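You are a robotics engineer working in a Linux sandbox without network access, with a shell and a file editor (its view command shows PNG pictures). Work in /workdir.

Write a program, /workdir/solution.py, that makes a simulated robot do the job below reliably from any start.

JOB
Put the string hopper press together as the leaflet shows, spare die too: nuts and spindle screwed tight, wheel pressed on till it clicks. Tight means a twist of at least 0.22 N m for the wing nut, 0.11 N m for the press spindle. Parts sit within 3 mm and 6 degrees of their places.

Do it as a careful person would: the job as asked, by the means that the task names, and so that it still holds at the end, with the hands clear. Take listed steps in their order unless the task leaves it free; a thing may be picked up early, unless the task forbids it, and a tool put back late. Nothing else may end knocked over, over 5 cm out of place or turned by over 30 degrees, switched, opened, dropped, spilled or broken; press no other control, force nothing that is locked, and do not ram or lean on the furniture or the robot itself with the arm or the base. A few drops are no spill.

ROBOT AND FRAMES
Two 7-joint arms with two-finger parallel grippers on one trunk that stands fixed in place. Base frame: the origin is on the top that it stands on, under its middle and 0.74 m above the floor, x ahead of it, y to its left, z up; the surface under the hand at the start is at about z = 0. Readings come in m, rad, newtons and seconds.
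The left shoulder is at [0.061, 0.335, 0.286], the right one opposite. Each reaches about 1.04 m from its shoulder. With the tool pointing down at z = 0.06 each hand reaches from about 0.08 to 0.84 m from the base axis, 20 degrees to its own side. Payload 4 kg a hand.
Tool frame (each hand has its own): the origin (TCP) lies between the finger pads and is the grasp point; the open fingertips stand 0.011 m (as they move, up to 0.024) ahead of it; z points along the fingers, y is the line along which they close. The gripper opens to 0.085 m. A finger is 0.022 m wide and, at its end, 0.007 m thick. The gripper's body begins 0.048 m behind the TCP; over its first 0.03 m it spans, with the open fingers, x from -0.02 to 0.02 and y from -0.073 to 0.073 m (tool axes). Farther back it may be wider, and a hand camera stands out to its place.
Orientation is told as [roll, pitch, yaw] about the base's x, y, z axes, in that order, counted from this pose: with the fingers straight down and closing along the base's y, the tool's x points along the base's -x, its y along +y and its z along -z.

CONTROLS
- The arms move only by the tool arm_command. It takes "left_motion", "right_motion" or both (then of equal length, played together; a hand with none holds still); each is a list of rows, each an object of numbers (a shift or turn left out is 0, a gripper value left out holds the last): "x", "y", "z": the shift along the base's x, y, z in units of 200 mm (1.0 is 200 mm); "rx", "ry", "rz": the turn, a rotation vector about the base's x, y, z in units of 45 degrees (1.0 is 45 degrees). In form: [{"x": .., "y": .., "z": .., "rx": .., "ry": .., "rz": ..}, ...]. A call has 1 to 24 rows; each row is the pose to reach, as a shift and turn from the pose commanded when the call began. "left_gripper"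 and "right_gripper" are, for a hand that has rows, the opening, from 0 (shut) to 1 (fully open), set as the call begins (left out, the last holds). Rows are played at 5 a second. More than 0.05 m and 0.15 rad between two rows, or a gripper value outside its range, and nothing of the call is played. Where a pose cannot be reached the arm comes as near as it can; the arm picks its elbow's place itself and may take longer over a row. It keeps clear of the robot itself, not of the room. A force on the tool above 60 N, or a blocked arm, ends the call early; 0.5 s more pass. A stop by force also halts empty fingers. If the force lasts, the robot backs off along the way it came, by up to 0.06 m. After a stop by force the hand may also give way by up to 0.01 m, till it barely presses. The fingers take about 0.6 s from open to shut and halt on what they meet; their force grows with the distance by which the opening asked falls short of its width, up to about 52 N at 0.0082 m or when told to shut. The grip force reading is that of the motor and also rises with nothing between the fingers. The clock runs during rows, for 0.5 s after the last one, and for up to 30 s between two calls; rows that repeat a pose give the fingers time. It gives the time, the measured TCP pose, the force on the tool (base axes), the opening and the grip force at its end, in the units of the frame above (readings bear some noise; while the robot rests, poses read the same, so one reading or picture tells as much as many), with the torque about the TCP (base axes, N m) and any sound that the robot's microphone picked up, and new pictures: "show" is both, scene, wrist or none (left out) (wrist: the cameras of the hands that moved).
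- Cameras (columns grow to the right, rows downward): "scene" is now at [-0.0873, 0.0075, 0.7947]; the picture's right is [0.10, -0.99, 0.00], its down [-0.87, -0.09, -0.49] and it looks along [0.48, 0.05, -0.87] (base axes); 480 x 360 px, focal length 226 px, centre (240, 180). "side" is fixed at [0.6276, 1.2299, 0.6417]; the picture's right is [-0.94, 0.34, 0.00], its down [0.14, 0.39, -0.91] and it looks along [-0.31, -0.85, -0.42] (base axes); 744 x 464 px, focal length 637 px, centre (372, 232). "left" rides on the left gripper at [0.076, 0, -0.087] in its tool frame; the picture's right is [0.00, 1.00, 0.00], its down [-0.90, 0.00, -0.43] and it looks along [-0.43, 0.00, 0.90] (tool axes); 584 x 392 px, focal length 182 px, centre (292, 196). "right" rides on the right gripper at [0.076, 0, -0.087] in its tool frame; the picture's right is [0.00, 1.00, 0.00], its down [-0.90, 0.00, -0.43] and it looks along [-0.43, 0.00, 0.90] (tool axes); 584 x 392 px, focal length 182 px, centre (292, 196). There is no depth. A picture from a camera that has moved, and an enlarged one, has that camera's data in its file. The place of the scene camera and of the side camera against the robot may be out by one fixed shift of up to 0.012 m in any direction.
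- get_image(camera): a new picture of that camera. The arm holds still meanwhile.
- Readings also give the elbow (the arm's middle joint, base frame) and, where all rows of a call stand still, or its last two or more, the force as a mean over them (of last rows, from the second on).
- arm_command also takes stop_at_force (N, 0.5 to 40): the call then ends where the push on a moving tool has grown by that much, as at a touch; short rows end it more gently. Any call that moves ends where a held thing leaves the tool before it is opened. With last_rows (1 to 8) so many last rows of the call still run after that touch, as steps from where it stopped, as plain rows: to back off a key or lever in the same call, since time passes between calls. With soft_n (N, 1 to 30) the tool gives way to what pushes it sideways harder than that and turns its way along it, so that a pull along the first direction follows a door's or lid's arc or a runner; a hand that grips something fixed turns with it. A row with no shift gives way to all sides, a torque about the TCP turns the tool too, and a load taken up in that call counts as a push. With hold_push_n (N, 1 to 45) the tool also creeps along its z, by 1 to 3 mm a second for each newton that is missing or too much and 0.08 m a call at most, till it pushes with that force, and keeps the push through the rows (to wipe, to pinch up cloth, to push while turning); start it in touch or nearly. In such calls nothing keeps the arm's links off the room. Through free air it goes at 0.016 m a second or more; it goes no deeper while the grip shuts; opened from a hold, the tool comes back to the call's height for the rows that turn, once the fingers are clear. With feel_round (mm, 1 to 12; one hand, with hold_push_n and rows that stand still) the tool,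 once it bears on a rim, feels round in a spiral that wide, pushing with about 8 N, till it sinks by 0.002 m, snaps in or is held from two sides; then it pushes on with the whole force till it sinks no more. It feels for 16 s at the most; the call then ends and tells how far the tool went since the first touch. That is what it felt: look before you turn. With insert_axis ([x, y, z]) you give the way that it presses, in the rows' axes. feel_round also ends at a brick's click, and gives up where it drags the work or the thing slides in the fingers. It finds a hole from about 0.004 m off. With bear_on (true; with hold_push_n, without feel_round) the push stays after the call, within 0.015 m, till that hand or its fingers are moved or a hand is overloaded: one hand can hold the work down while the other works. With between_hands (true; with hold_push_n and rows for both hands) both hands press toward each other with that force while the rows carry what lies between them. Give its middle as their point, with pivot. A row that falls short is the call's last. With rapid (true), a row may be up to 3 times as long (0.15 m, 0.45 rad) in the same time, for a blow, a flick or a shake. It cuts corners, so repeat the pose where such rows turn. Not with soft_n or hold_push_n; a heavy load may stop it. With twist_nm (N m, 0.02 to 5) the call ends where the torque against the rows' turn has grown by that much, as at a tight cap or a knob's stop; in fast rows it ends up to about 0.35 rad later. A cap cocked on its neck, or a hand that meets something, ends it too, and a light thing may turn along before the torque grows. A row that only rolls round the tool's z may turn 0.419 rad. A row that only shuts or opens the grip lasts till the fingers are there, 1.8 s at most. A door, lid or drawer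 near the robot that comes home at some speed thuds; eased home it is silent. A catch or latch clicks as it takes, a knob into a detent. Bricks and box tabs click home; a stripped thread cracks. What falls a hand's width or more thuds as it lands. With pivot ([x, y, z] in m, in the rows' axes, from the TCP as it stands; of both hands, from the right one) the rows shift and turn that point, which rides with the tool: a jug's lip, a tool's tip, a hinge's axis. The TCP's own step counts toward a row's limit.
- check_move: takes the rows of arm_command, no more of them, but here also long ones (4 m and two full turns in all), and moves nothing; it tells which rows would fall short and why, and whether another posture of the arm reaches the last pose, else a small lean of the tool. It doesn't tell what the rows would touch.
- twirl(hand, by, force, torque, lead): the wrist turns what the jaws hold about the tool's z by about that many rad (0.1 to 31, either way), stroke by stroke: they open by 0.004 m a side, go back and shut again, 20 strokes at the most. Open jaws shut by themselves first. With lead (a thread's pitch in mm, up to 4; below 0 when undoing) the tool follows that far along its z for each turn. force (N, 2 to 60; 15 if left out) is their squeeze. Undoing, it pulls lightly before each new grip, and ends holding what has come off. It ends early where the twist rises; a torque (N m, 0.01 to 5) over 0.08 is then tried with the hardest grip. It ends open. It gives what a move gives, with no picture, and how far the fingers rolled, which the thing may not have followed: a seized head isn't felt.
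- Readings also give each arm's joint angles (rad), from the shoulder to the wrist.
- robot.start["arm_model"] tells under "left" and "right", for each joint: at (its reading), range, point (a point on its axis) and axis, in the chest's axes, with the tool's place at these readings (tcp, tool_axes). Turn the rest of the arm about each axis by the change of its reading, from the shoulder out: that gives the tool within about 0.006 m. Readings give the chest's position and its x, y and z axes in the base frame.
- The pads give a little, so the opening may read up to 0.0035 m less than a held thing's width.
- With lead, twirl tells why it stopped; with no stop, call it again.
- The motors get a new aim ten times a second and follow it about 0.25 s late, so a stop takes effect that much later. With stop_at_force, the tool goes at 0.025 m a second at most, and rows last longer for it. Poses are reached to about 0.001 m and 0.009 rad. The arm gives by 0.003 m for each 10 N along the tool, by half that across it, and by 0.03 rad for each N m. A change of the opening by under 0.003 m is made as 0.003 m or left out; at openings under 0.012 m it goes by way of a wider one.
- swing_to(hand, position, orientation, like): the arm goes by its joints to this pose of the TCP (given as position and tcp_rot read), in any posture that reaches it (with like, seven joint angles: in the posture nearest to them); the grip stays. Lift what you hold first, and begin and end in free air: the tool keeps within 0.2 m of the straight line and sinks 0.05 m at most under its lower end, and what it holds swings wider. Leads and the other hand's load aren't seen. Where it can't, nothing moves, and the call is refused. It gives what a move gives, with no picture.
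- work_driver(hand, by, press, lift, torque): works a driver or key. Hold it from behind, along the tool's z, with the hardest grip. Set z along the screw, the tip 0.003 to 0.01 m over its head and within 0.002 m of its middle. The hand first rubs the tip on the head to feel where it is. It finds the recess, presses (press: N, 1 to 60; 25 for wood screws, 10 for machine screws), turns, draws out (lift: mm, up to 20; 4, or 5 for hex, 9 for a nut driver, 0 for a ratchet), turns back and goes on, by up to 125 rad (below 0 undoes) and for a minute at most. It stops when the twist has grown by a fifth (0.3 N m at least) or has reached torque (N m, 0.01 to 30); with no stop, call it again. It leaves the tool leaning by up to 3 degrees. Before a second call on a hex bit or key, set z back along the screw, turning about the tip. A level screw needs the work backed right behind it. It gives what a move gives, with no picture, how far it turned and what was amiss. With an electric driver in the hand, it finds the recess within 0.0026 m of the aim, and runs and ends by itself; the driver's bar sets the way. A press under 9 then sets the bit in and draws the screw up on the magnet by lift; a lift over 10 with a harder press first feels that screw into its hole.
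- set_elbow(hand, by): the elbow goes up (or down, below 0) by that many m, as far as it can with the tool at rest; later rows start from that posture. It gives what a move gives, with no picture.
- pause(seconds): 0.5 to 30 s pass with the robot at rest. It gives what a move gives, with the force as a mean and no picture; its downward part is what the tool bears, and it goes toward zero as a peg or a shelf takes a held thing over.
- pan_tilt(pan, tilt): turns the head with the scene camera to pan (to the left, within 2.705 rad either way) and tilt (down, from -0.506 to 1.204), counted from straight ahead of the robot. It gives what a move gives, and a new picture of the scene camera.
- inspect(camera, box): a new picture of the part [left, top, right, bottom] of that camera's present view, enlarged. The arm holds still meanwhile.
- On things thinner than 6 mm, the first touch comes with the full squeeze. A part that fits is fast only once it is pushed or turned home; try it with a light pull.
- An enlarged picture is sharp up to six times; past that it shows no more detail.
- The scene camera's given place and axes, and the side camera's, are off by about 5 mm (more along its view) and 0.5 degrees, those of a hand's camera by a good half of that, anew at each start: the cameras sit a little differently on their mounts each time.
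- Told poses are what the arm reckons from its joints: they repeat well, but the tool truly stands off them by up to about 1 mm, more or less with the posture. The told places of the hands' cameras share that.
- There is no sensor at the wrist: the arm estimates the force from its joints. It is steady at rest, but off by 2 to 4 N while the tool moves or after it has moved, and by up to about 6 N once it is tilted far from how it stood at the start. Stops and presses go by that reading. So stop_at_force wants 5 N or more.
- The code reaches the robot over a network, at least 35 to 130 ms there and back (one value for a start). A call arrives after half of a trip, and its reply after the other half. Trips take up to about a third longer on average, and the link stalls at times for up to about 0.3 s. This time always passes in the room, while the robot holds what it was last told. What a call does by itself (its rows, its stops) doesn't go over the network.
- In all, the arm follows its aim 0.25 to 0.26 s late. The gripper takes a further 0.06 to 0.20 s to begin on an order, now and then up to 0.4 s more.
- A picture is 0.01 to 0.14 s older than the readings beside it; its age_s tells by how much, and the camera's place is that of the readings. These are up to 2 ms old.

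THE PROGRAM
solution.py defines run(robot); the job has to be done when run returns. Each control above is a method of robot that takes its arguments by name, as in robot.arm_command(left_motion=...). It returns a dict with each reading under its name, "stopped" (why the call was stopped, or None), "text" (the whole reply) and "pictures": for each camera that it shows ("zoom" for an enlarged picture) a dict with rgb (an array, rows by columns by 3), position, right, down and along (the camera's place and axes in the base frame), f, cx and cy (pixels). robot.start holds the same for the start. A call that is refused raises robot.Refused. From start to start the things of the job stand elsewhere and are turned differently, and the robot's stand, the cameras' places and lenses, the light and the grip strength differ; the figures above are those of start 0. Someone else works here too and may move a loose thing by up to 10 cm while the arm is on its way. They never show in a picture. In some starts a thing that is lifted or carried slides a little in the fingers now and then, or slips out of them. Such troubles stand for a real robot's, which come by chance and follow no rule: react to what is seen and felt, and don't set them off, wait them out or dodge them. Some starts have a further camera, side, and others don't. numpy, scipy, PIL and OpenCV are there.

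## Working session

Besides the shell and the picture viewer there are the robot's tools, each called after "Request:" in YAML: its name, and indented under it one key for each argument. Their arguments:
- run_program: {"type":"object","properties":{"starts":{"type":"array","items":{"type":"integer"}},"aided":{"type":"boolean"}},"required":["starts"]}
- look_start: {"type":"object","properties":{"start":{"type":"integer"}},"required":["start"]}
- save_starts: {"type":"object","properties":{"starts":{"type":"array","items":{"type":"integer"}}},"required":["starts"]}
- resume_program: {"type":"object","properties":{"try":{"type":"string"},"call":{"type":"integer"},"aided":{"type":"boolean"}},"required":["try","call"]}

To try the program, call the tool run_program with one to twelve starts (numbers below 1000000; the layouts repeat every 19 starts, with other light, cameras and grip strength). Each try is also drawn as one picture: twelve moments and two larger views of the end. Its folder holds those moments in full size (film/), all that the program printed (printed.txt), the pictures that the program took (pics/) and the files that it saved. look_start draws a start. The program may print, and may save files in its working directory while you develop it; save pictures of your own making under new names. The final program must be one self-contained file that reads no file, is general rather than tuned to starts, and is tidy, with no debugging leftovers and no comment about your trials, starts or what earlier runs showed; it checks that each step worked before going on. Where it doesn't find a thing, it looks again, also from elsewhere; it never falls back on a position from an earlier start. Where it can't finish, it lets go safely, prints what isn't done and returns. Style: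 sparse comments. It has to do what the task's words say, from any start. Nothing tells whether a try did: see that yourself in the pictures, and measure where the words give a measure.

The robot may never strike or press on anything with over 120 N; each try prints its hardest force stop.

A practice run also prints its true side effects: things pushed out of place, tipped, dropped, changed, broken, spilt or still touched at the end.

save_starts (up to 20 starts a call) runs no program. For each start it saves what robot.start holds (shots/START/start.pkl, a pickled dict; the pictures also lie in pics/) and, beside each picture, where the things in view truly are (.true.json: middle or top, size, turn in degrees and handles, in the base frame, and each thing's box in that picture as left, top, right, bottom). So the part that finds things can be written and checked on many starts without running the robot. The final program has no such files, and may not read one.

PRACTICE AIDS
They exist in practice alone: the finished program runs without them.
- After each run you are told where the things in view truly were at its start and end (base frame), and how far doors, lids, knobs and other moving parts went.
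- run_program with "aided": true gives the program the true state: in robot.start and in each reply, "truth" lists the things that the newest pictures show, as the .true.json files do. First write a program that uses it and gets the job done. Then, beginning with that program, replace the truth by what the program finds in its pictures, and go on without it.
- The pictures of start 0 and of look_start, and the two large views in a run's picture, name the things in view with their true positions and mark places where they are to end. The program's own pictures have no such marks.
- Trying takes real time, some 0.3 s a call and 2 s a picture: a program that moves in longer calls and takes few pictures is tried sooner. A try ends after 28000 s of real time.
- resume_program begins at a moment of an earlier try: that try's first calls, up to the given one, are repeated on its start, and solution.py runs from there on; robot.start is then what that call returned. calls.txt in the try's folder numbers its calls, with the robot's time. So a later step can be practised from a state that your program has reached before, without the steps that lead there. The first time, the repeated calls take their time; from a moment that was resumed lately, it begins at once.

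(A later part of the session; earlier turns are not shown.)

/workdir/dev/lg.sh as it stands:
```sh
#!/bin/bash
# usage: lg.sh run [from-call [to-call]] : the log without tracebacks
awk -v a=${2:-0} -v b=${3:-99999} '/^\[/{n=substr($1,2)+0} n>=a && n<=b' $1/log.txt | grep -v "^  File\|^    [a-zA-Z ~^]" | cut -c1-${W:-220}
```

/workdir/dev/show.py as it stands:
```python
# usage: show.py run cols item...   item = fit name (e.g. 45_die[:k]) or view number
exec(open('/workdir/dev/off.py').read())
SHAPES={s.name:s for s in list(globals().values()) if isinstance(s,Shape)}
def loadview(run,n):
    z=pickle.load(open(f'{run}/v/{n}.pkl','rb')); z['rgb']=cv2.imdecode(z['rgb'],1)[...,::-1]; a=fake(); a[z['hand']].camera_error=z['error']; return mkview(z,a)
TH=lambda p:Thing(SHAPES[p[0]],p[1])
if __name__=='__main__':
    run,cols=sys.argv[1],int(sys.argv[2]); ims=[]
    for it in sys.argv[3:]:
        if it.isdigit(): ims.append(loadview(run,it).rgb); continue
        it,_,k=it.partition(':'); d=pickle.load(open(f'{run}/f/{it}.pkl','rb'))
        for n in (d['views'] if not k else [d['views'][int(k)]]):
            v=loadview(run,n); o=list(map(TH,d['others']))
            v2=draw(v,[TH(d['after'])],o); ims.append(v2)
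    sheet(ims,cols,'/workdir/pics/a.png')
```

```bash
cd /workdir; cat dev/src/75_fastening.py dev/src/80_job.py dev/src/65_planning.py
```

```text
# --------------------------------------------------------------- fastening

PITCH_MM = 1.25
NUT_TWIST, SPINDLE_TWIST = 0.5, 0.25  # N m, well over what is asked, as the reading may be out
NUT_HOME, SPINDLE_HOME = 0.166, 0.142
WRIST_RANGE = 2.7
HUB_GRIP, = pinches((0, 0, 6), 17.8, (4,))
COLLAR_GRIP, = pinches((0, 0, 44), 29.8, (5,))
WHEEL_PUSH, = pinches((0, 0, 18), 0, (0,))


def centre_on(arm, part, grip):
    """Measure a part that stands on its thread or stub; the nearest tool pose for the grip."""
    seen = sight_upright(arm, part, 0)
    if seen.score < 0.3:
        raise Astray(part, "is not where it was put")
    part.pose = seen.thing.pose
    return nearest(part.pose @ part.shape.alike(720) @ grip.pose, arm.tool)


def close_in(arm, goal):
    if arm.short_of(goal) > 4 * MM:
        arm.approach(goal)
    arm.settle(goal)


def check_home(arm, part, height):
    withdraw(arm)
    centre_on(arm, part, HUB_GRIP)
    if part.pose[2, 3] - arm.cell.stand.pose[2, 3] > height + 2.5 * MM:
        raise Setback(f"the {part.shape.name} binds before it is home")


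def nut_stroke(arm, nut):
    """Grip the hub between the wings, turn it by up to half a turn and let go; the twist at the end."""
    ahead = rotvec(arm.tool[:3, :3].T @ centre_on(arm, nut, HUB_GRIP)[:3, :3])[2]
    arm.check(arm.roll((arm.wrist + ahead + WRIST_RANGE) % np.pi - WRIST_RANGE - arm.wrist))
    close_in(arm, nearest(nut.pose @ NUT.alike() @ HUB_GRIP.pose, arm.tool))
    arm.jaws(0)
    if abs(arm.opening - HUB_GRIP.width) > 3 * MM:
        arm.jaws(0.05)
        raise Setback("the fingers missed the wing nut's hub")
    if arm.roll(min(np.pi, WRIST_RANGE - arm.wrist), 0.1, twist_nm=NUT_TWIST)["stopped"]:
        for _ in range(16):
            if arm.twist > 1.4 * NUT_TWIST or arm.wrist > WRIST_RANGE + 0.2:
                break
            arm.check(arm.roll(4 * DEG))
    loaded = arm.twist
    arm.jaws(0.05)
    return loaded - arm.twist


def screw_nut(cell, nut):
    arm = hover(cell, nut, 0.05)
    for _ in range(30):
        if nut_stroke(arm, nut) > NUT_TWIST:
            return check_home(arm, nut, NUT_HOME)
    raise Setback("the wing nut does not come tight")


def screw_spindle(cell, spindle):
    arm = hover(cell, spindle, 0.045)
    for _ in range(10):
        close_in(arm, centre_on(arm, spindle, COLLAR_GRIP))
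        height = arm.tool[2, 3]
        reply = arm.call("twirl", hand=arm.name, by=25, force=30, torque=SPINDLE_TWIST, lead=PITCH_MM)
        spindle.pose = shifted(spindle.pose, (arm.tool[2, 3] - height) * Z)
        if "twist" in (reply["stopped"] or "") and reply["fingers rolled"] < 0.5:
            return check_home(arm, spindle, SPINDLE_HOME)
    raise Setback("the press spindle does not come tight")


def press_wheel(cell, wheel):
    """Push on the wheel's middle with shut fingers, harder and harder, till it clicks."""
    if cell.clicked:
        return
    arm = hover(cell, wheel, 0)
    top = centre_on(arm, wheel, WHEEL_PUSH)
    close_in(arm, backed(top, 4 * MM))
    arm.move(backed(top, -6 * MM), stop_at_force=8)
    for push in (20, 30, 38, 45):
        if not cell.clicked:
            arm.command([{}] * 8, hold_push_n=push)
    for _ in range(8):
        if not cell.clicked and arm.force[2] < 53:
            arm.step(-1 * MM * Z)
    arm.step(0.02 * Z)
    withdraw(arm)
    if not cell.clicked:
        raise Setback("the hand wheel does not click")


# ----------------------------------------------------------------- the job

ATTEMPTS = 16


@dataclass
class Step:
    """A part, and its seat, rise and slack (see Place) in mm on its host."""
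    shape: Shape
    host: Shape
    at: tuple
    rise: float
    slack: float
    fasten: object = None


STEPS = [
    Step(STAR_DIE, STAND, (*SPARE_AT, PLATE_TOP), 6, 6),
    Step(DISH, STAND, (0, POST_Y, PLATE_TOP), 6, 6),
    *(Step(SHORT_SPACER, STAND, (x, POST_Y, PLATE_TOP), 164, 27) for x in (-POST_X, POST_X)),
    Step(BRACKET, STAND, (0, POST_Y, 58), 124, 3),
    Step(NOODLE_DIE, BRACKET, (0, 0, 0), 12, 8),
    Step(BARREL, NOODLE_DIE, (0, 0, 3.7), 14, 4),
    Step(PISTON, BARREL, (0, 0, 26), 36, 8),
    *(Step(LONG_SPACER, STAND, (x, POST_Y, 70), 112, 5) for x in (-POST_X, POST_X)),
    Step(BRIDGE, STAND, (0, POST_Y, 150), 32, 3),
    *(Step(NUT, STAND, (x, POST_Y, 174), 8, 3.5, screw_nut) for x in (-POST_X, POST_X)),
    Step(SPINDLE, BRIDGE, (0, 0, 1.5), 14.5, 5, screw_spindle),
    Step(WHEEL, SPINDLE, (0, 0, 53.4), 10.6, 3, press_wheel)]


def fetch(cell, shape, place):
    """Get a part of that shape into a hand with a grip that suits the place; the arm."""
    for _ in range(6):
        goal = place
        if not cell.holder:
            plan = choose_plan(cell, shape, place)
            take(plan)
            if (goal := plan.goal) is None:
                set_down(plan.arm)
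                cell.review(plan.part.middle)
                continue
            sight_held(plan.arm)
        arm = cell.holder
        if stroke_to(arm, place):
            return arm
        if goal is not place and stroke_to(arm, goal):
            put(arm, goal)
        elif meeting := Errand(cell, arm.held, place).meeting(arm, inverse(arm.grip), arm.opening, arm.joints):
            hand_over(arm, meeting)
        else:
            set_down(arm)
    raise Setback(f"no grip suits the {shape.name}")


def mount(cell, shape, place):
    """Set a part in the place and see that it sits there."""
    cell.clicked = False
    arm = fetch(cell, shape, place)
    part = arm.held
    put(arm, place)
    if not sits_right(arm, part, 0.3):
        raise Astray(part, "does not sit in its place")
    cell.loose.remove(part)
    cell.fitted.append(part)
    cell.tried.clear()


def place_for(cell, step):
    host = next(t for t in (cell.stand, *cell.fitted) if t.shape is step.host)
    return Place(host, frame(np.array(step.at) * MM), step.rise * MM, step.slack * MM)


def do_step(cell, index):
    step = STEPS[index]
    if len(cell.fitted) == index:
        mount(cell, step.shape, place_for(cell, step))
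    if step.fasten:
        step.fasten(cell, cell.fitted[index])


def back_off(arm):
    """Get the hand out into free air, upwards if it holds something."""
    if arm.held:
        arm.step(arm.cell.free_height(arm.held) * Z, stop_at_force=15)
    elif clearance(arm.cell.obstacles(), arm.tool, FULL_OPENING) < 0.008:
        arm.move(backed(arm.tool, 0.04), stop_at_force=12)


def landed_in_place(cell, part, place):
    """Whether a part that went astray over its place is there after all. It counts as fitted if it sits right, else as loose."""
    if norm((part.middle - place.pose[:3, 3])[:2]) > 0.04:
        return False
    if part in cell.loose:
        cell.loose.remove(part)
    seated = Thing(part.shape, nearest(place.seats(part.shape, 720), part.pose))
    arm = hover(cell, seated, FULL_OPENING)
    sight_stand(arm)
    if sits_right(arm, seated, 0.4):
        cell.fitted.append(seated)
        return True
    views = [arm.look(np.r_[seated.points, seated.points + place.rise * Z], 0.012)]
    guesses = [Thing(part.shape, shifted(seated.pose @ spin(a * DEG), lift * Z))
               for lift in np.arange(0.003, place.rise + 0.005, 0.006) for a in (range(0, 180, 30) if part.shape is NUT else [0])]
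    seen = max((fit(guess, views, spread((3, 3, 2), (7, 7, 8)), cell.obstacles()) for guess in guesses), key=lambda f: f.score)
    if seen.score > LIKELY:
        cell.loose.append(seen.thing)
    return seen.score > LIKELY


def recover(cell, index, trouble, attempt):
    """Bring the hands and what is known of the bench to a state from which the step can be tried again."""
    thing = getattr(trouble, "thing", None)
    for arm in list(cell.busy):
        back_off(arm)
        if arm.held and (thing is arm.held or (thing is None and attempt % 2 == 0)):
            thing = arm.held
            set_down(arm)
    if isinstance(trouble, Missing):
        cell.search(STEPS[index].shape, attempt)
    elif isinstance(trouble, Blocked) and thing is None and not cell.holder:
        cell.review(trouble.spot)
    elif thing is cell.stand or thing in cell.fitted:
        cell.refind_stand()
    elif thing is not None and not landed_in_place(cell, thing, place_for(cell, STEPS[index])):
        cell.review(thing.middle)


def persist(action, remedy):
    """Try the action till it works, with the remedy before each new attempt."""
    trouble = None
    for attempt in range(ATTEMPTS):
        try:
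            if trouble:
                remedy(trouble, attempt)
            return action(attempt)
        except Setback as setback:
            trouble = setback
    raise trouble


def stand_clear(cell):
    """Let go of what the hands hold and take them away from the work."""
    for arm in sorted(cell.busy, key=lambda a: a.held is None):
        back_off(arm)
        if arm.held:
            set_down(arm)
        cell.park(arm)


def assemble(cell, todo):
    while todo:
        persist(lambda _: do_step(cell, todo[0]), lambda *how: recover(cell, todo[0], *how))
        todo.pop(0)


def run(robot):
    cell, todo = Cell(robot), list(range(len(STEPS)))
    try:
        persist(lambda attempt: cell.take_stock(0.03 * (attempt % 3) * (-1) ** attempt), lambda *_: None)
        assemble(cell, todo)
    except Setback as trouble:
        print(f"Stopped: {trouble}. Not done: {', '.join(STEPS[i].shape.name for i in todo)}.")
    try:
        persist(lambda _: stand_clear(cell), lambda *_: None)
    except Setback as trouble:
        print(f"The hands could not be taken clear: {trouble}.")


# ---------------------------------------------------------------- planning

APART = 0.15
HANDS_DISAGREE = 3 * MM


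@dataclass
class Plan:
    """How to take a part, and where it goes next; with no goal it is just to be put down elsewhere."""
    cost: float
    part: Thing
    goal: Place
    arm: Arm
    grip: Grip
    opening: float
    pick: np.ndarray
    posture: np.ndarray


@dataclass
class Meeting:
    """The grip with which the other hand takes a part over; tool poses and first postures of giver and taker."""
    grip: Grip
    poses: np.ndarray
    postures: list


def free_spots(cell, part, others):
    """Spots on the mat where the part could be set down, the best first."""
    grid = np.array([(x, y, 0) for x in np.arange(-0.13, 0.131, 0.02) for y in np.arange(-0.4, 0.401, 0.02)])
    grid = grid[(np.abs(grid[:, :2]) < MAT.box[1, :2] - part.shape.radius).all(1)]
    spots = carry(cell.mat.pose, grid)
    room = np.min([t.distance(spots + 0.012 * Z) for t in others if t is not cell.mat], 0) - part.shape.radius
    elbow_room = gap_to(others, np.c_[spots + 0.17 * Z, 0 * room][:, None], 0.17)
    merit = np.minimum(room, 0.07) + 0.5 * elbow_room - 0.06 * norm(spots - part.middle)
    merit[(room < 0.012) | (norm(spots - part.middle) < 0.03)] = -np.inf
    offsets = []
    while len(offsets) < 4 and np.isfinite(merit.max()):
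        offsets.append(frame(grid[merit.argmax()]))
        merit[norm(grid - grid[merit.argmax()]) < 0.08] = -np.inf
    return offsets


def beside_holder(shape, holder, width, grip):
    """Tool poses in a part's frame, the best first, for a grip on it while another hand holds it from holder."""
    def stroke(width, spare):
        return np.r_[wary_hand(width), wary_hand(width + spare)]

    T = shape.alike() @ grip.pose
    T = T[T[:, :3, 2] @ holder[:3, 2] < 0.1]
    held, coming = carry_balls(holder, stroke(width, 0.011)), stroke(grip.width, 0.014)
    gaps = np.array([(cdist(carry(t, coming[:, :3]), held[:, :3]) - coming[:, 3:] - held[:, 3]).min() for t in T])
    return T[np.argsort(-gaps)[:(gaps > 3 * MM).sum()]]


class Errand:
    """The search for moves that take a part to its place: directly, by way of rests on the mat, or by a change of hands."""

    def __init__(self, cell, part, place):
        self.cell, self.part, self.shape, self.place, self.others = cell, part, part.shape, place, cell.obstacles(part)
        self.takes, self.puts, self.move, self.passing = map(cache, (self.takes, self.puts, self.move, self.passing))

    def takes(self, thing):
        """Rough cost, arm, grip, opening, strokes and their costs for each way to take the thing, the best first."""
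        ways = []
        for grip in GRIPS[self.shape] + SPARE_GRIPS.get(self.shape, []):
            for spare in (0.018, 0.009):
                opening = min(grip.width + spare, FULL_OPENING)
                strokes, costs = pick_strokes(thing, grip, opening, self.others)
                if len(strokes):
                    for arm in self.cell.arms:
                        total = costs + grip.cost + 0.3 * (spare < 0.01) + 1.5 * self.cell.tried[arm, grip]
                        ways.append(((total + arm.rate(strokes, arm.joints)[0]).min(), arm, grip, opening, strokes, total))
                    break
        return sorted((w for w in ways if np.isfinite(w[0])), key=lambda w: w[0])

    def puts(self, grip, goal):
        """Rough cost for each arm, strokes and their costs to set the part down at the goal with that grip."""
        strokes, costs = place_strokes(self.shape, grip.shut, grip.width, goal, self.others)
        return {a: (costs + a.rate(strokes)[0]).min() if len(costs) else np.inf for a in self.cell.arms}, strokes, costs

    def move(self, thing, goal):
        """The best plan to take the thing and set it at the goal with one grip, or None."""
        options = [(cost + self.puts(grip, goal)[0][arm], arm, grip, *way) for cost, arm, grip, *way in self.takes(thing)]
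        plans = []
        for cost, arm, grip, opening, strokes, costs in sorted(options, key=lambda o: o[0])[:30]:
            pick = np.isfinite(cost) and len(plans) < 5 and best_stroke(arm, strokes, costs, arm.joints)
            put = pick and best_stroke(arm, *self.puts(grip, goal)[1:], pick[2])
            if put:
                plans.append(Plan(pick[0] + put[0], thing, goal, arm, grip, opening, pick[1][1], pick[2]))
        return min(plans, key=lambda p: p.cost, default=None)

    def passing(self, thing):
        """A plan to take the thing so that the other hand can take it over and set it in place, or None."""
        for _, arm, grip, opening, strokes, costs in self.takes(thing)[:16]:
            pick = best_stroke(arm, strokes, costs, arm.joints)
            if pick and self.meeting(arm, grip.shut, grip.width, pick[2]):
                return Plan(pick[0], thing, self.place, arm, grip, opening, pick[1][1], pick[2])
        return None

    def meeting(self, giver, holder, width, start):
        """How the other hand can take over a part that is held from holder, in its frame, or None."""
        taker, chances = giver.other, 4
        costs = {g: g.cost + self.puts(g, self.place)[0][taker] for g in GRIPS[self.shape]}
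        for grip in sorted((g for g in costs if np.isfinite(costs[g])), key=costs.get):
            poses = beside_holder(self.shape, holder, width, grip)
            if chances and len(poses) and best_stroke(taker, *self.puts(grip, self.place)[1:], None):
                chances -= 1
                if found := self.rendezvous(giver, np.array([holder, poses[0]]), start):
                    return Meeting(grip, *found)
        return None

    def rendezvous(self, giver, poses, start):
        """Where in free air two hands at these poses in the part's frame can meet: tool poses and postures, or None."""
        arms, rng = (giver, giver.other), np.random.default_rng(0)
        T = np.array([frame(p, R) for p, R in zip(rng.uniform((0.22, -0.3, 0.12), (0.5, 0.3, 0.42), (2500, 3)),
                                                  Rotation.random(2500, rng).as_matrix())])[:, None] @ poses
        T = T[(T[:, :, 2, 2] < 0.3).all(1)]
        strokes = np.stack([np.stack([T[:, 0], backed(T[:, 0], APART)], 1), np.stack([backed(T[:, 1], APART), T[:, 1]], 1)], 1)
        strokes = strokes[gap_to(self.others, carry_balls(strokes, COARSE_HAND)).min((1, 2)) > 0.03]
        at = strokes[:, 0, 0, :3, 3]
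        costs = 4 * at[:, 2] + 15 * np.maximum(0.2 - norm((at - self.cell.stand.middle)[:, :2]), 0)
        costs += giver.rate(strokes[:, 0], start)[0] + giver.other.rate(strokes[:, 1])[0]
        for i in np.argsort(costs)[:min(12, np.isfinite(costs).sum())]:
            postures = [giver.posture(strokes[i, 0], start), giver.other.posture(strokes[i, 1])]
            if all(q is not None for q in postures):
                met = strokes[i, (0, 1), (0, 1)]
                a, b = (arm.body(arm.links.follow(q[None], pose)[0])[1][0] for arm, q, pose in zip(arms, postures, met))
                if min(ball_gap(a[:16], b), ball_gap(b[:16], a)) > 0.06:
                    return met, postures
        return None

    @cached_property
    def rests(self):
        """Where the part may wait for a new grip, each with the part as it would lie there; upright if it can be."""
        mat, spots = self.cell.mat, free_spots(self.cell, self.part, self.others)
        goals = [Place(self.cell.socket, frame(0.5 * MM * Z), 0.021, 0.004)] if self.shape is SPINDLE else [Place(mat, s) for s in spots]
        if self.shape in ROLLERS:
            lying = turn(90 * DEG * (X if self.shape is NUT else Y))
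            goals += [Place(mat, s @ spin(a), attitude=lying, arc=35 * DEG) for s in spots for a in np.arange(8) * np.pi / 4]
        elif self.part.axis[2] < -0.7:
            goals += [Place(mat, s, attitude=DOWN) for s in spots]
        return [(goal, Thing(self.shape, goal.seats(self.shape, 1)[0])) for goal in goals]

    def snatch(self):
        """A plan to pick the part up anyhow, or None."""
        plans, rng = [], self.cell.arms[0].rng
        for grip in sorted(rough_grips(self.part), key=lambda g: g.cost + 0.4 * rng.random()):
            opening = min(grip.width + 0.01, FULL_OPENING)
            strokes, costs = pick_strokes(self.part, grip, opening, self.others)
            plans += [Plan(pick[0] + grip.cost, self.part, None, arm, grip, opening, pick[1][1], pick[2])
                      for arm in self.cell.arms if (pick := best_stroke(arm, strokes, costs, arm.joints))]
            if len(plans) > 15:
                break
        return min(plans, key=lambda p: p.cost, default=None)

    def plan(self, thing, rests, passing):
        """The first move of a way to the place with so many rests and, if passing, a change of hands; or None."""
        if not rests:
            return self.passing(thing) if passing else self.move(thing, self.place)
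        for goal, resting in self.rests if self.takes(thing) else ():
            if self.move(thing, goal) and self.plan(resting, rests - 1, passing):
                return self.move(thing, goal)
        return None


def choose_plan(cell, shape, place):
    errands = [Errand(cell, part, place) for part in cell.loose if part.shape is shape]
    if not errands:
        raise Missing(shape)
    recipes = [(0, False), (1, False), (0, True), (2, False), (1, True)]
    recipes.insert(0 if sum(cell.tried.values()) % 5 == 4 else len(recipes), None)
    for recipe in recipes:
        if plans := [p for e in errands if (p := e.plan(e.part, *recipe) if recipe else e.snatch())]:
            return min(plans, key=lambda p: p.cost)
    raise Astray(errands[0].part, "cannot be taken where it lies")
```

```bash
cd /workdir; W=220 dev/lg.sh runs/039_start59 128 165; ls runs/039_start59/s | tr '\n' ' '
```

```text
[128 t=228] sight_loose barrel bracket [128] score 0.65 n 819 d [ 0.1 -0.2 -0.3] r [-0. -0.  0.] at [ 475.  -324.4   28. ] tilt 0.0
[129 t=230]     arm_c r [  0.6  -0.7 -39.9  -0.2   0.    0.2] {'stop_at_force': 9} -> [ 475.5 -325.1   56. ] F [ 0.8  0.  -1.2] T [ 5. 18.  1.] o 85.3 ff 0.1 j7 -1.792  
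[130 t=230] sight_loose barrel bracket [130] score 0.64 n 947 d [ 0.1 -0.   0.1] r [-0.  0.  0.] at [ 475.1 -324.5   28.1] tilt 0.0
[131 t=232]     arm_c r [ -0.4   0.6 -20.1   0.   -0.   -0.1] {'stop_at_force': 9} -> [ 475.1 -324.1   35.7] F [-0.3 -0.5 -1.1] T [19.  1.  6.] o 85.3 ff 0.0 j7 -1.834  
[132 t=234]     arm_c r [0 0 0 0 0 0] {'right_gripper': 0.0} -> [ 475.5 -324.1   35.7] F [-1.3 -0.4 -1.6] T [ 11. -19.  -1.] o 71.2 ff 40.7 j7 -1.829  
[133 t=236]     arm_c r [ 0.  0. 60.  0.  0.  0.]  -> [ 475.3 -324.2   96.5] F [ 0.2 -2.3 -3. ] T [50. 18. -4.] o 71.2 ff 40.9 j7 -1.735  
[134 t=236] sight_held barrel bracket [134] score 0.59 n 841 d [ 0.4 -1.   0.1] r [0.6 0.1 0.2] at [ 475.8 -324.3   88.8] tilt 0.6
[135 t=239]     swing r   -> [ 453.1 -190.3  233.4] F [-1.7 -1.3 -3.8] T [ 20. -19.  -7.] o 71.2 ff 40.4 j7 -2.044  
[136 t=240]     swing r   -> [334.  -75.5 280. ] F [-0.1 -1.3 -2.8] T [26. -8.  4.] o 71.2 ff 40.9 j7 -2.105  
[137 t=241]     swing r   -> [299.4 -34.3 243. ] F [ 2.1  0.1 -3.6] T [20. 26.  3.] o 71.2 ff 40.8 j7 -2.271  
[138 t=241] sight_stand press stand [138] score 0.62 n 511 d [ 0.  -0.3 -0.2] r [ 0.   0.  -0.2] at [359.7 -34.8 103.8] tilt 0.0
[139 t=243]     arm_c r [ 89.8  -0.1 -14.3   0.   -0.1   0.1]  -> [389.1 -34.9 228.7] F [-2.1  0.4 -3.1] T [ -2. -36.  -2.] o 71.2 ff 40.7 j7 -2.15  
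[140 t=244]     arm_c r [  0.1   0.5 -11.    0.   -0.1   0.1] {'stop_at_force': 9} -> [389.  -34.3 217.8] F [-0.3 -2.  -4. ] T [43.  7. 14.] o 71.2 ff 40.6 j7 -2.159  
[141 t=244] sight_held barrel bracket [141] score 0.53 n 840 d [ 0.2  0.2 -0.7] r [ 0.1  0.1 -0. ] at [389.4 -34.7 210.8] tilt 0.0
[142 t=245]     arm_c r [ 0.3  0.1 -0.8  0.   0.   0. ]  -> [389.1 -34.2 217.1] F [-0.4 -1.8 -4. ] T [ 40. -11.  25.] o 71.2 ff 40.8 j7 -2.159  
[143 t=247]     arm_c r [  -0.    -0.  -137.1    0.     0.     0. ] {'stop_at_force': 10} -> [389.3 -33.1 205.7] F [-1.7  0.  -1.9] T [ 13. -30.   5.] o 69.9 ff 35.6 j7 -2.166 STOP stopped in row 1 (right hand): the forc
[144 t=255]     arm_c r [0 0 0 0 0 0] {'hold_push_n': 10, 'feel_round': 4, 'insert_axis': [0, 0, -1]} -> [382.9 -32.5 189.9] F [ 0.1  0.1 -1.5] T [ 5. 22.  3.] o 69.7 ff 33.8 j7 -2.201 STOP stopped in row 1 (right hand):
[145 t=256]     arm_c r [  -0.    -0.  -109.9    0.     0.     0. ] {'stop_at_force': 10} -> [382.9 -32.5 189.9] F [ 0.1 -1.5 -2.1] T [79. 23. -2.] o 69.7 ff 34.7 j7 -2.197 STOP stopped in row 1 (right hand): the force o
[146 t=266]     arm_c r [0 0 0 0 0 0] {'hold_push_n': 10, 'feel_round': 4, 'insert_axis': [0, 0, -1]} -> [379.8 -33.1 109.9] F [ 1.   0.7 -3.6] T [ 7. 16.  6.] o 69.7 ff 33.9 j7 -2.302  right joints allow a turn about th
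[147 t=268]     arm_c r [ -0.   -0.  -29.9   0.    0.    0. ] {'stop_at_force': 10} -> [378.9 -33.1  82.6] F [-2. -2.  2.] T [ 64. -18.   7.] o 69.2 ff 34.7 j7 -2.334  
[148 t=270]     arm_c r [0 0 0 0 0 0] {'right_gripper': 0.967} -> [378.9 -33.2  82.4] F [ 0.2 -0.7 -0.6] T [  8.   6. -13.] o 81.9 ff 0.2 j7 -2.334  
[149 t=273]     arm_c r [ 0.7  6.9 59.6  0.   0.   0. ] {'stop_at_force': 12} -> [379.9 -26.7 140.1] F [-0.8 -1.7 -2.2] T [ 21. -12. -17.] o 81.9 ff 0.0 j7 -2.262  
[150 t=273] upright barrel bracket score 0.20 n 689 d [-0.3 -0.8 -1.3] foot 56.7 yaw 90 tilt 2.3
[150 t=273] !!!! SETBACK the barrel bracket does not sit in its place
[151 t=274]     arm_c r [0 0 0 0 0 0] {'right_gripper': 1.0} -> [379.9 -26.6 139.8] F [-1.  -1.7 -2.3] T [ 22. -14. -17.] o 85.3 ff 0.1 j7 -2.262  
[152 t=276]     swing r   -> [389.4 -34.5 254.8] F [ 0.   0.3 -1.8] T [ -1.   9. -16.] o 85.3 ff 0.2 j7 -2.131  
[153 t=276] sight_stand press stand [153] score 0.63 n 557 d [ 0.2 -0.2  0.1] r [ 0.   0.  -0.1] at [359.9 -34.8 104.1] tilt 0.0
[154 t=276] upright barrel bracket score 0.21 n 640 d [ 0.3 -1.4 -0.4] foot 57.6 yaw 90 tilt 3.8
[155 t=276] <genexpr> barrel bracket [155] score 0.25 n 422 d [ 1.1 -2.1 -2.4] r [ 2.4 -2.2  0.5] at [390.7 -36.6  74.6] tilt 3.3
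[155 t=276] <genexpr> barrel bracket [155] score 0.20 n 423 d [-0.8 -0.1 -0.6] r [ 2.8  1.9 -0.2] at [388.9 -34.7  82.4] tilt 3.4
[155 t=276] <genexpr> barrel bracket [155] score 0.21 n 476 d [-4.  -2.4 -2.2] r [ 0.1  3.  -1.8] at [385.7 -37.   86.8] tilt 3.0
[155 t=276] <genexpr> barrel bracket [155] score 0.21 n 480 d [-3.9 -3.9  0.6] r [-1.2 -3.4 -2.5] at [385.8 -38.4  95.6] tilt 3.6
[155 t=276] <genexpr> barrel bracket [155] score 0.24 n 484 d [-3.4 -4.3 -0.6] r [-7.1 -9.3 -4.5] at [386.3 -38.8 100.4] tilt 11.7
[155 t=276] <genexpr> barrel bracket [155] score 0.17 n 502 d [ 3.9  1.7 -0.7] r [-4.7 -7.7  0.6] at [393.6 -32.8 106.3] tilt 9.0
[155 t=276] <genexpr> barrel bracket [155] score 0.15 n 480 d [1.8 2.6 0.5] r [1.5 5.  0.6] at [391.5 -31.9 113.5] tilt 5.3
[155 t=276] <genexpr> barrel bracket [155] score 0.14 n 498 d [ 2.   1.  -0.9] r [ 0.7 -2.2  1.8] at [391.6 -33.5 118.1] tilt 2.3
[155 t=276] <genexpr> barrel bracket [155] score 0.13 n 556 d [3.  1.5 0.8] r [5.1 6.  0.6] at [392.7 -33.1 125.8] tilt 7.9
[155 t=276] <genexpr> barrel bracket [155] score 0.11 n 570 d [3.9 1.1 0.1] r [ 3.8 -4.7 -0.9] at [393.5 -33.5 131.1] tilt 6.1
[155 t=276] <genexpr> barrel bracket [155] score 0.12 n 551 d [-1.7 -1.4 -0.2] r [ 0.7  3.5 -2.1] at [388.  -36.  136.8] tilt 3.5
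[155 t=276] <genexpr> barrel bracket [155] score 0.11 n 571 d [-2.  -1.   1.1] r [ 4.2 -5.6  0.6] at [387.7 -35.5 144.1] tilt 7.0
[155 t=276] <genexpr> barrel bracket [155] score 0.10 n 585 d [1.2 0.8 0.9] r [-1.8 -4.3  0.7] at [390.9 -33.7 149.9] tilt 4.7
[155 t=276] <genexpr> barrel bracket [155] score 0.11 n 655 d [ 0.1 -0.3  1.2] r [1.  4.  0.2] at [389.8 -34.8 156.2] tilt 4.1
[155 t=276] <genexpr> barrel bracket [155] score 0.11 n 653 d [ 1.6 -1.4 -2. ] r [-0.3  6.8  1.3] at [391.3 -35.9 159. ] tilt 6.8
[155 t=276] <genexpr> barrel bracket [155] score 0.10 n 667 d [-1.5  1.4 -0.1] r [ 3.8  1.  -2.6] at [388.2 -33.1 166.9] tilt 4.0
[155 t=276] <genexpr> barrel bracket [155] score 0.11 n 685 d [ 0.5 -0.1 -0.5] r [ 2.5 -1.2 -3.4] at [390.2 -34.7 172.5] tilt 2.8
[155 t=276] <genexpr> barrel bracket [155] score 0.11 n 688 d [ 0.6 -0.1  0.7] r [ 1.8  2.4 -3.5] at [390.3 -34.7 179.7] tilt 3.0
[155 t=276] <genexpr> barrel bracket [155] score 0.11 n 798 d [-1.6 -2.7 -0.8] r [ 1.8 -1.2  1.9] at [388.1 -37.2 184.2] tilt 2.1
[155 t=276] <genexpr> barrel bracket [155] score 0.10 n 820 d [-1.1  1.1 -1.9] r [ 0.3 -7.9  1.4] at [388.6 -33.4 189.1] tilt 7.9
[155 t=276] <genexpr> barrel bracket [155] score 0.11 n 819 d [-0.1  0.3  0.9] r [-2.2  1.3  1.4] at [389.5 -34.2 197.9] tilt 2.6
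[156 t=278]     arm_c r [0 0 0 0 0 0] {'right_gripper': 1.0} -> [389.5 -34.4 254.5] F [ 0.1  0.4 -1.9] T [ -2.  10. -15.] o 85.3 ff 0.0 j7 -2.131  
[157 t=280]     swing r   -> [364.7 -40.1 296.8] F [ 1.  -1.3 -0.8] T [19.  8. -7.] o 85.3 ff 0.0 j7 -2.311  
[159 t=281]     swing r   -> [345.3  41.5 295.9] F [ 0.8 -0.8  0. ] T [  8.  17. -15.] o 85.3 ff 0.0 j7 -2.072  
[160 t=281] find_parts ['barrel bracket'] [158, 160] cpu 2
[160 t=281] ==== STEP 4 barrel bracket
[160 t=281] !!!! SETBACK the barrel bracket was not found
[161 t=285]     arm_c l [0 0 0 0 0 0] {'left_gripper': 1.0} -> [282.  674.  358.4] F [ 0.3  0.8 -0.4] T [-14.  17.   3.] o 84.8 ff 0.1 j7 -2.304  
[162 t=286]     arm_c r [0 0 0 0 0 0] {'right_gripper': 1.0} -> [345.3  40.4 295.8] F [ 0.8 -1.1  0. ] T [15. 24. -4.] o 85.3 ff 0.0 j7 -2.07  
[163 t=290]     swing r   -> [ 304.9 -473.   365.7] F [ 0.7 -0.1  0.2] T [24. 39.  0.] o 85.3 ff 0.0 j7 -1.279  
[165 t=292]     swing r   -> [ 305.  -292.9  366.4] F [-0.5 -1.4 -0.8] T [ 24.  -9. -10.] o 85.3 ff 0.1 j7 -1.824  
101.pkl 121.pkl 150.pkl 160.pkl 175.pkl 193.pkl 211.pkl 229.pkl 247.pkl 264.pkl 282.pkl 300.pkl 317.pkl 33.pkl 335.pkl 353.pkl 371.pkl 389.pkl 406.pkl 55.pkl 79.pkl 
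```

```bash
cd /workdir; W=220 dev/lg.sh runs/039_start49 135 175
```

```text
[135 t=239]     arm_c r [ 0.2 -1.  -0.5  0.   0.3 -0. ]  -> [ 474.8 -425.7   35. ] F [ 0.4 -0.8 -0.5] T [19. -8. 12.] o 85.2 ff 0.1 j7 0.367  
[136 t=240]     arm_c r [-0.1  0.6  0.6  0.  -0.2  0.5]  -> [ 474.9 -425.6   36.5] F [ 0.5 -1.5 -1. ] T [30. -7.  9.] o 85.2 ff 0.1 j7 0.375  
[137 t=242]     arm_c r [0 0 0 0 0 0] {'right_gripper': 0.0} -> [ 475.  -425.5   36.6] F [-0.2 -0.7  0.5] T [18. -7.  8.] o 71.2 ff 37.1 j7 0.368  
[138 t=243]     arm_c r [ 0.  0. 60.  0.  0.  0.]  -> [ 474.6 -425.2   96.8] F [ 0.  -0.6 -3.4] T [ 13. -19. -11.] o 71.2 ff 36.8 j7 0.45  
[139 t=243] sight_held barrel bracket [139] score 0.55 n 865 d [ 0.1 -0.   0.1] r [-0.4 -0.4 -0.2] at [ 474.4 -424.7   87.8] tilt 0.4
[140 t=246]     swing r   -> [ 399.6 -255.2  245.4] F [ 1.1 -0.7 -2.9] T [13. -1. 24.] o 71.2 ff 36.9 j7 1.236  
[141 t=246] sight_stand press stand [141] score 0.66 n 505 d [ 0.1  0.6 -0.6] r [ 0.   0.  -0.3] at [ 392.5 -194.1  103.4] tilt 0.0
[142 t=248]     arm_c r [  0.1  90.  -15.5  -0.1   0.    0.1]  -> [ 400.2 -165.1  229.3] F [ 1.8 -1.  -3.3] T [19. 23.  8.] o 71.2 ff 36.5 j7 1.068  
[143 t=249]     arm_c r [ -0.5  -0.1 -10.4   0.1  -0.3  -0.3] {'stop_at_force': 9} -> [ 398.9 -165.1  219. ] F [ 0.6 -0.4 -2.8] T [-5.  2.  3.] o 71.2 ff 36.5 j7 1.051  
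[144 t=249] sight_held barrel bracket [144] score 0.49 n 866 d [0.  0.1 0. ] r [-0.1  0.6  0. ] at [ 398.3 -165.1  210. ] tilt 0.3
[144 t=249] sight_held barrel bracket [144] score 0.49 n 866 d [0.  0.1 0. ] r [-0.1  0.6  0. ] at [ 398.3 -165.1  210. ] tilt 0.3
[145 t=250]     arm_c r [ 0.8 -0.1 -0.  -0.3  0.1 -0.2]  -> [ 400.  -165.4  219.2] F [-0.6  0.  -3. ] T [ -8. -20.   4.] o 71.2 ff 36.8 j7 1.047  
[146 t=257]     arm_c r [  -0.    -0.  -137.2    0.     0.     0. ] {'stop_at_force': 10} -> [ 399.6 -166.    85.8] F [ 0.5 -2.2 -1.8] T [ 33.  -5. -11.] o 70.9 ff 36.4 j7 0.831 STOP stopped in row 6 (right hand): the fo
[147 t=264]     arm_c r [0 0 0 0 0 0] {'hold_push_n': 10, 'feel_round': 4, 'insert_axis': [0, 0, -1]} -> [ 399.7 -166.2   85.9] F [ 1.3  0.3 -3. ] T [ 24.  -2. -19.] o 71.2 ff 36.2 j7 0.833 STOP stopped in row 1 (right h
[148 t=265]     arm_c r [-0.  -0.  -3.9  0.   0.   0. ] {'stop_at_force': 10} -> [ 399.7 -166.2   85.6] F [ 1.   0.  -3.3] T [ 22. -11. -22.] o 71.2 ff 36.3 j7 0.833 STOP stopped in row 1 (right hand): the force on the t
[149 t=272]     arm_c r [0 0 0 0 0 0] {'hold_push_n': 10, 'feel_round': 4, 'insert_axis': [0, 0, -1]} -> [ 399.7 -166.3   85.7] F [ 1.2  1.  -3. ] T [14. -8.  0.] o 71.2 ff 36.0 j7 0.834 STOP stopped in row 1 (right hand
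[150 t=273]     arm_c r [-0.  -0.  -3.7  0.   0.   0. ] {'stop_at_force': 10} -> [ 399.7 -166.3   85.6] F [ 1.2  0.6 -3. ] T [23. -7.  2.] o 71.2 ff 36.0 j7 0.836 STOP stopped in row 1 (right hand): the force on the tool
[151 t=290]     arm_c r [0 0 0 0 0 0] {'hold_push_n': 10, 'feel_round': 4, 'insert_axis': [0, 0, -1]} -> [ 401.6 -168.8   83.6] F [-0.1 -0.2  5.5] T [13. 31. 13.] o 69.6 ff 31.3 j7 0.794  right joints allow a turn about 
[151 t=290] !!!! SETBACK the barrel bracket does not go down into its place
[152 t=296]     arm_c r [  0.    0.  147.3   0.    0.    0. ] {'stop_at_force': 15} -> [ 402.9 -168.4  228.1] F [ 0.6 -0.4 -5.1] T [ -2. -13.   5.] o 69.6 ff 30.7 j7 1.014  
[152 t=296] ==== STEP 4 barrel bracket
[153 t=298]     swing r   -> [ 399.7 -255.7  245.4] F [ 0.   0.  -3.1] T [ 10. -10.  -6.] o 69.6 ff 31.0 j7 1.321  
[154 t=298] sight_stand press stand [154] score 0.65 n 506 d [ 0.3  0.4 -0.6] r [ 0.   0.  -0.2] at [ 392.7 -194.2  103.4] tilt 0.0
[155 t=300]     arm_c r [  0.1  90.6 -15.4  -0.2   0.1  -0.2]  -> [ 400.5 -163.9  229.5] F [ 0.  -0.4 -2.6] T [ 15. -10.   6.] o 69.6 ff 30.8 j7 1.124  
[156 t=301]     arm_c r [ -0.7  -1.2 -10.5   0.2  -0.1  -0.1] {'stop_at_force': 9} -> [ 399.  -165.1  219.2] F [ 0.7  0.4 -1.3] T [-12.   5.  14.] o 69.6 ff 30.7 j7 1.107  
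[157 t=301] sight_held barrel bracket [157] score 0.36 n 835 d [4.9 0.  0.7] r [-0.4 -0.5 -0.7] at [ 395.4 -161.4  209.5] tilt 0.7
[157 t=301] sight_held barrel bracket [157] score 0.50 n 795 d [4.7 0.  0.9] r [-0.7 -0.7 -6.2] at [ 395.5 -161.5  209.3] tilt 1.0
[158 t=302]     arm_c r [ 3.5 -4.1  0.6  0.3  0.9 -5.9]  -> [ 402.8 -169.8  219.7] F [ 1.   0.3 -3.3] T [ -1. -17.  21.] o 69.6 ff 30.7 j7 1.059  
[159 t=302] sight_held barrel bracket [159] score 0.50 n 793 d [ 0.1 -0.1 -0.3] r [ 0.  -0.1 -0.2] at [ 399.4 -165.7  210.2] tilt 0.4
[160 t=303]     arm_c r [-0.2  0.6 -0.2 -0.4  0.  -0.2]  -> [ 402.6 -169.3  219.9] F [ 0.6 -0.8 -3.8] T [ -3. -18.  13.] o 69.6 ff 30.9 j7 1.047  
[161 t=309]     arm_c r [  -0.    -0.  -137.4    0.     0.     0. ] {'stop_at_force': 10} -> [ 402.5 -169.2   83.6] F [ 0.7 -1.6 -0.4] T [ 26. -34.  12.] o 69.6 ff 30.8 j7 0.836  
[162 t=310]     arm_c r [0 0 0 0 0 0] {'right_gripper': 0.948} -> [ 402.3 -169.2   82.7] F [ 1.1 -1.5  1.3] T [19. -4. 12.] o 81.3 ff 0.1 j7 0.834  
[163 t=313]     arm_c r [ 0.8 -0.2 60.   0.   0.   0. ] {'stop_at_force': 12} -> [ 403.1 -169.7  142.3] F [ 1.6 -1.1 -1.9] T [11. 13. 13.] o 81.3 ff 0.1 j7 0.935  
[164 t=313] upright barrel bracket score 0.55 n 830 d [ 0.  -0.1 -0.4] foot 57.6 yaw 167 tilt 0.8
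[164 t=313] ==== STEP 5 noodle die
[164 t=313] plan noodle die cpu 0.5 from [172.8 166.9  14.8] to barrel bracket [ 399.2 -165.2   68. ] right 2.20 w 59 z [0.0, 0.0, -1.0] at [ 0.   0.  30.3]
[165 t=315]     arm_c r [0 0 0 0 0 0] {'right_gripper': 0.906} -> [ 403.  -169.7  142.3] F [ 1.6 -1.1 -1.8] T [14. 13. 11.] o 77.2 ff 0.1 j7 0.935  
[166 t=316]     swing r   -> [ 450.6 -124.2  171.9] F [-0.4 -1.8 -1.5] T [ 30. -18.  -9.] o 77.2 ff 0.0 j7 1.004  
[167 t=320]     swing r   -> [205.1 154.9 133.6] F [ 2.7 -2.2 -0.8] T [40. 30. 22.] o 77.2 ff 0.1 j7 1.063  
[168 t=322]     swing r   -> [152.6 168.2  94.3] F [ 2.4 -0.1 -0.3] T [14. 18.  6.] o 77.2 ff 0.0 j7 0.918  
[169 t=322] sight_loose noodle die [169] score 0.66 n 709 d [ 0.2 -0.2 -0.7] r [ 0.5 -0.5  0.1] at [173.  166.7  14.1] tilt 14.9
[170 t=324]     arm_c r [  9.7  -1.6 -40.1   0.5  -0.6   0.3] {'stop_at_force': 9} -> [162.3 165.5  53.5] F [0.5 0.4 0.4] T [ 7.  3. 11.] o 77.2 ff 0.0 j7 0.86  
[171 t=324] sight_loose noodle die [171] score 0.62 n 732 d [0.5 0.  0.1] r [ 0.1 -0.2  0. ] at [173.4 166.7  14.2] tilt 15.2
[172 t=326]     arm_c r [  5.5   1.2 -18.5   0.2  -0.2  -0. ] {'stop_at_force': 9} -> [167.7 167.   35.4] F [ 1.2 -0.2  0.1] T [13. 17. 14.] o 77.2 ff 0.0 j7 0.845  
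[173 t=328]     arm_c r [0 0 0 0 0 0] {'right_gripper': 0.0} -> [167.9 167.1  35.9] F [ 0.6 -0.7  0.6] T [26.  4.  8.] o 58.4 ff 37.2 j7 0.833  
[174 t=329]     arm_c r [ 0.   0.  61.1  0.   0.   0. ]  -> [168.3 167.   97. ] F [ 0.4 -0.1 -1.7] T [ 16. -10.  -6.] o 58.4 ff 37.0 j7 0.93  
[175 t=329] sight_held noodle die [175] score 0.58 n 800 d [0.6 0.6 0. ] r [0.1 0.2 0. ] at [173.3 167.3  75.2] tilt 14.9
```

```bash
cd /workdir; sed -n 140,150p runs/039_start59/calls.txt | cut -c1-300; grep -n "^\[14[3-7] " runs/039_start59/log.txt | cut -c1-700; python3 dev/show.py runs/039_start59 2 141 150 153 158
```

```text
140 244.1 s arm_command
141 244.2 s inspect
142 245.1 s arm_command
143 246.6 s arm_command
144 254.6 s arm_command
145 255.7 s arm_command
146 266.3 s arm_command
147 268.1 s arm_command
148 269.7 s arm_command
149 272.7 s arm_command
150 272.8 s inspect
161:[143 t=247]     arm_c r [  -0.    -0.  -137.1    0.     0.     0. ] {'stop_at_force': 10} -> [389.3 -33.1 205.7] F [-1.7  0.  -1.9] T [ 13. -30.   5.] o 69.9 ff 35.6 j7 -2.166 STOP stopped in row 1 (right hand): the force on the tool changed by as much as was asked; the commanded pose now lies on the row's line, as far  right joints allow a turn about the tool's z of: [2.443, -5.76]
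162:[144 t=255]     arm_c r [0 0 0 0 0 0] {'hold_push_n': 10, 'feel_round': 4, 'insert_axis': [0, 0, -1]} -> [382.9 -32.5 189.9] F [ 0.1  0.1 -1.5] T [ 5. 22.  3.] o 69.7 ff 33.8 j7 -2.201 STOP stopped in row 1 (right hand): it sank and bears again, or is held from two sides; the commanded pose is now the measured one right joints allow a turn about the tool's z of: [2.443, -5.76] | the right tool went since the first touch: [-0.0064, 0.0007, -0.0156]
163:[145 t=256]     arm_c r [  -0.    -0.  -109.9    0.     0.     0. ] {'stop_at_force': 10} -> [382.9 -32.5 189.9] F [ 0.1 -1.5 -2.1] T [79. 23. -2.] o 69.7 ff 34.7 j7 -2.197 STOP stopped in row 1 (right hand): the force on the tool changed by as much as was asked; the commanded pose now lies on the row's line, as far  right joints allow a turn about the tool's z of: [2.443, -5.76]
164:[146 t=266]     arm_c r [0 0 0 0 0 0] {'hold_push_n': 10, 'feel_round': 4, 'insert_axis': [0, 0, -1]} -> [379.8 -33.1 109.9] F [ 1.   0.7 -3.6] T [ 7. 16.  6.] o 69.7 ff 33.9 j7 -2.302  right joints allow a turn about the tool's z of: [2.443, -5.76] | the right tool went since the first touch: [-0.003, -0.0004, -0.08]
165:[147 t=268]     arm_c r [ -0.   -0.  -29.9   0.    0.    0. ] {'stop_at_force': 10} -> [378.9 -33.1  82.6] F [-2. -2.  2.] T [ 64. -18.   7.] o 69.2 ff 34.7 j7 -2.334  
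```

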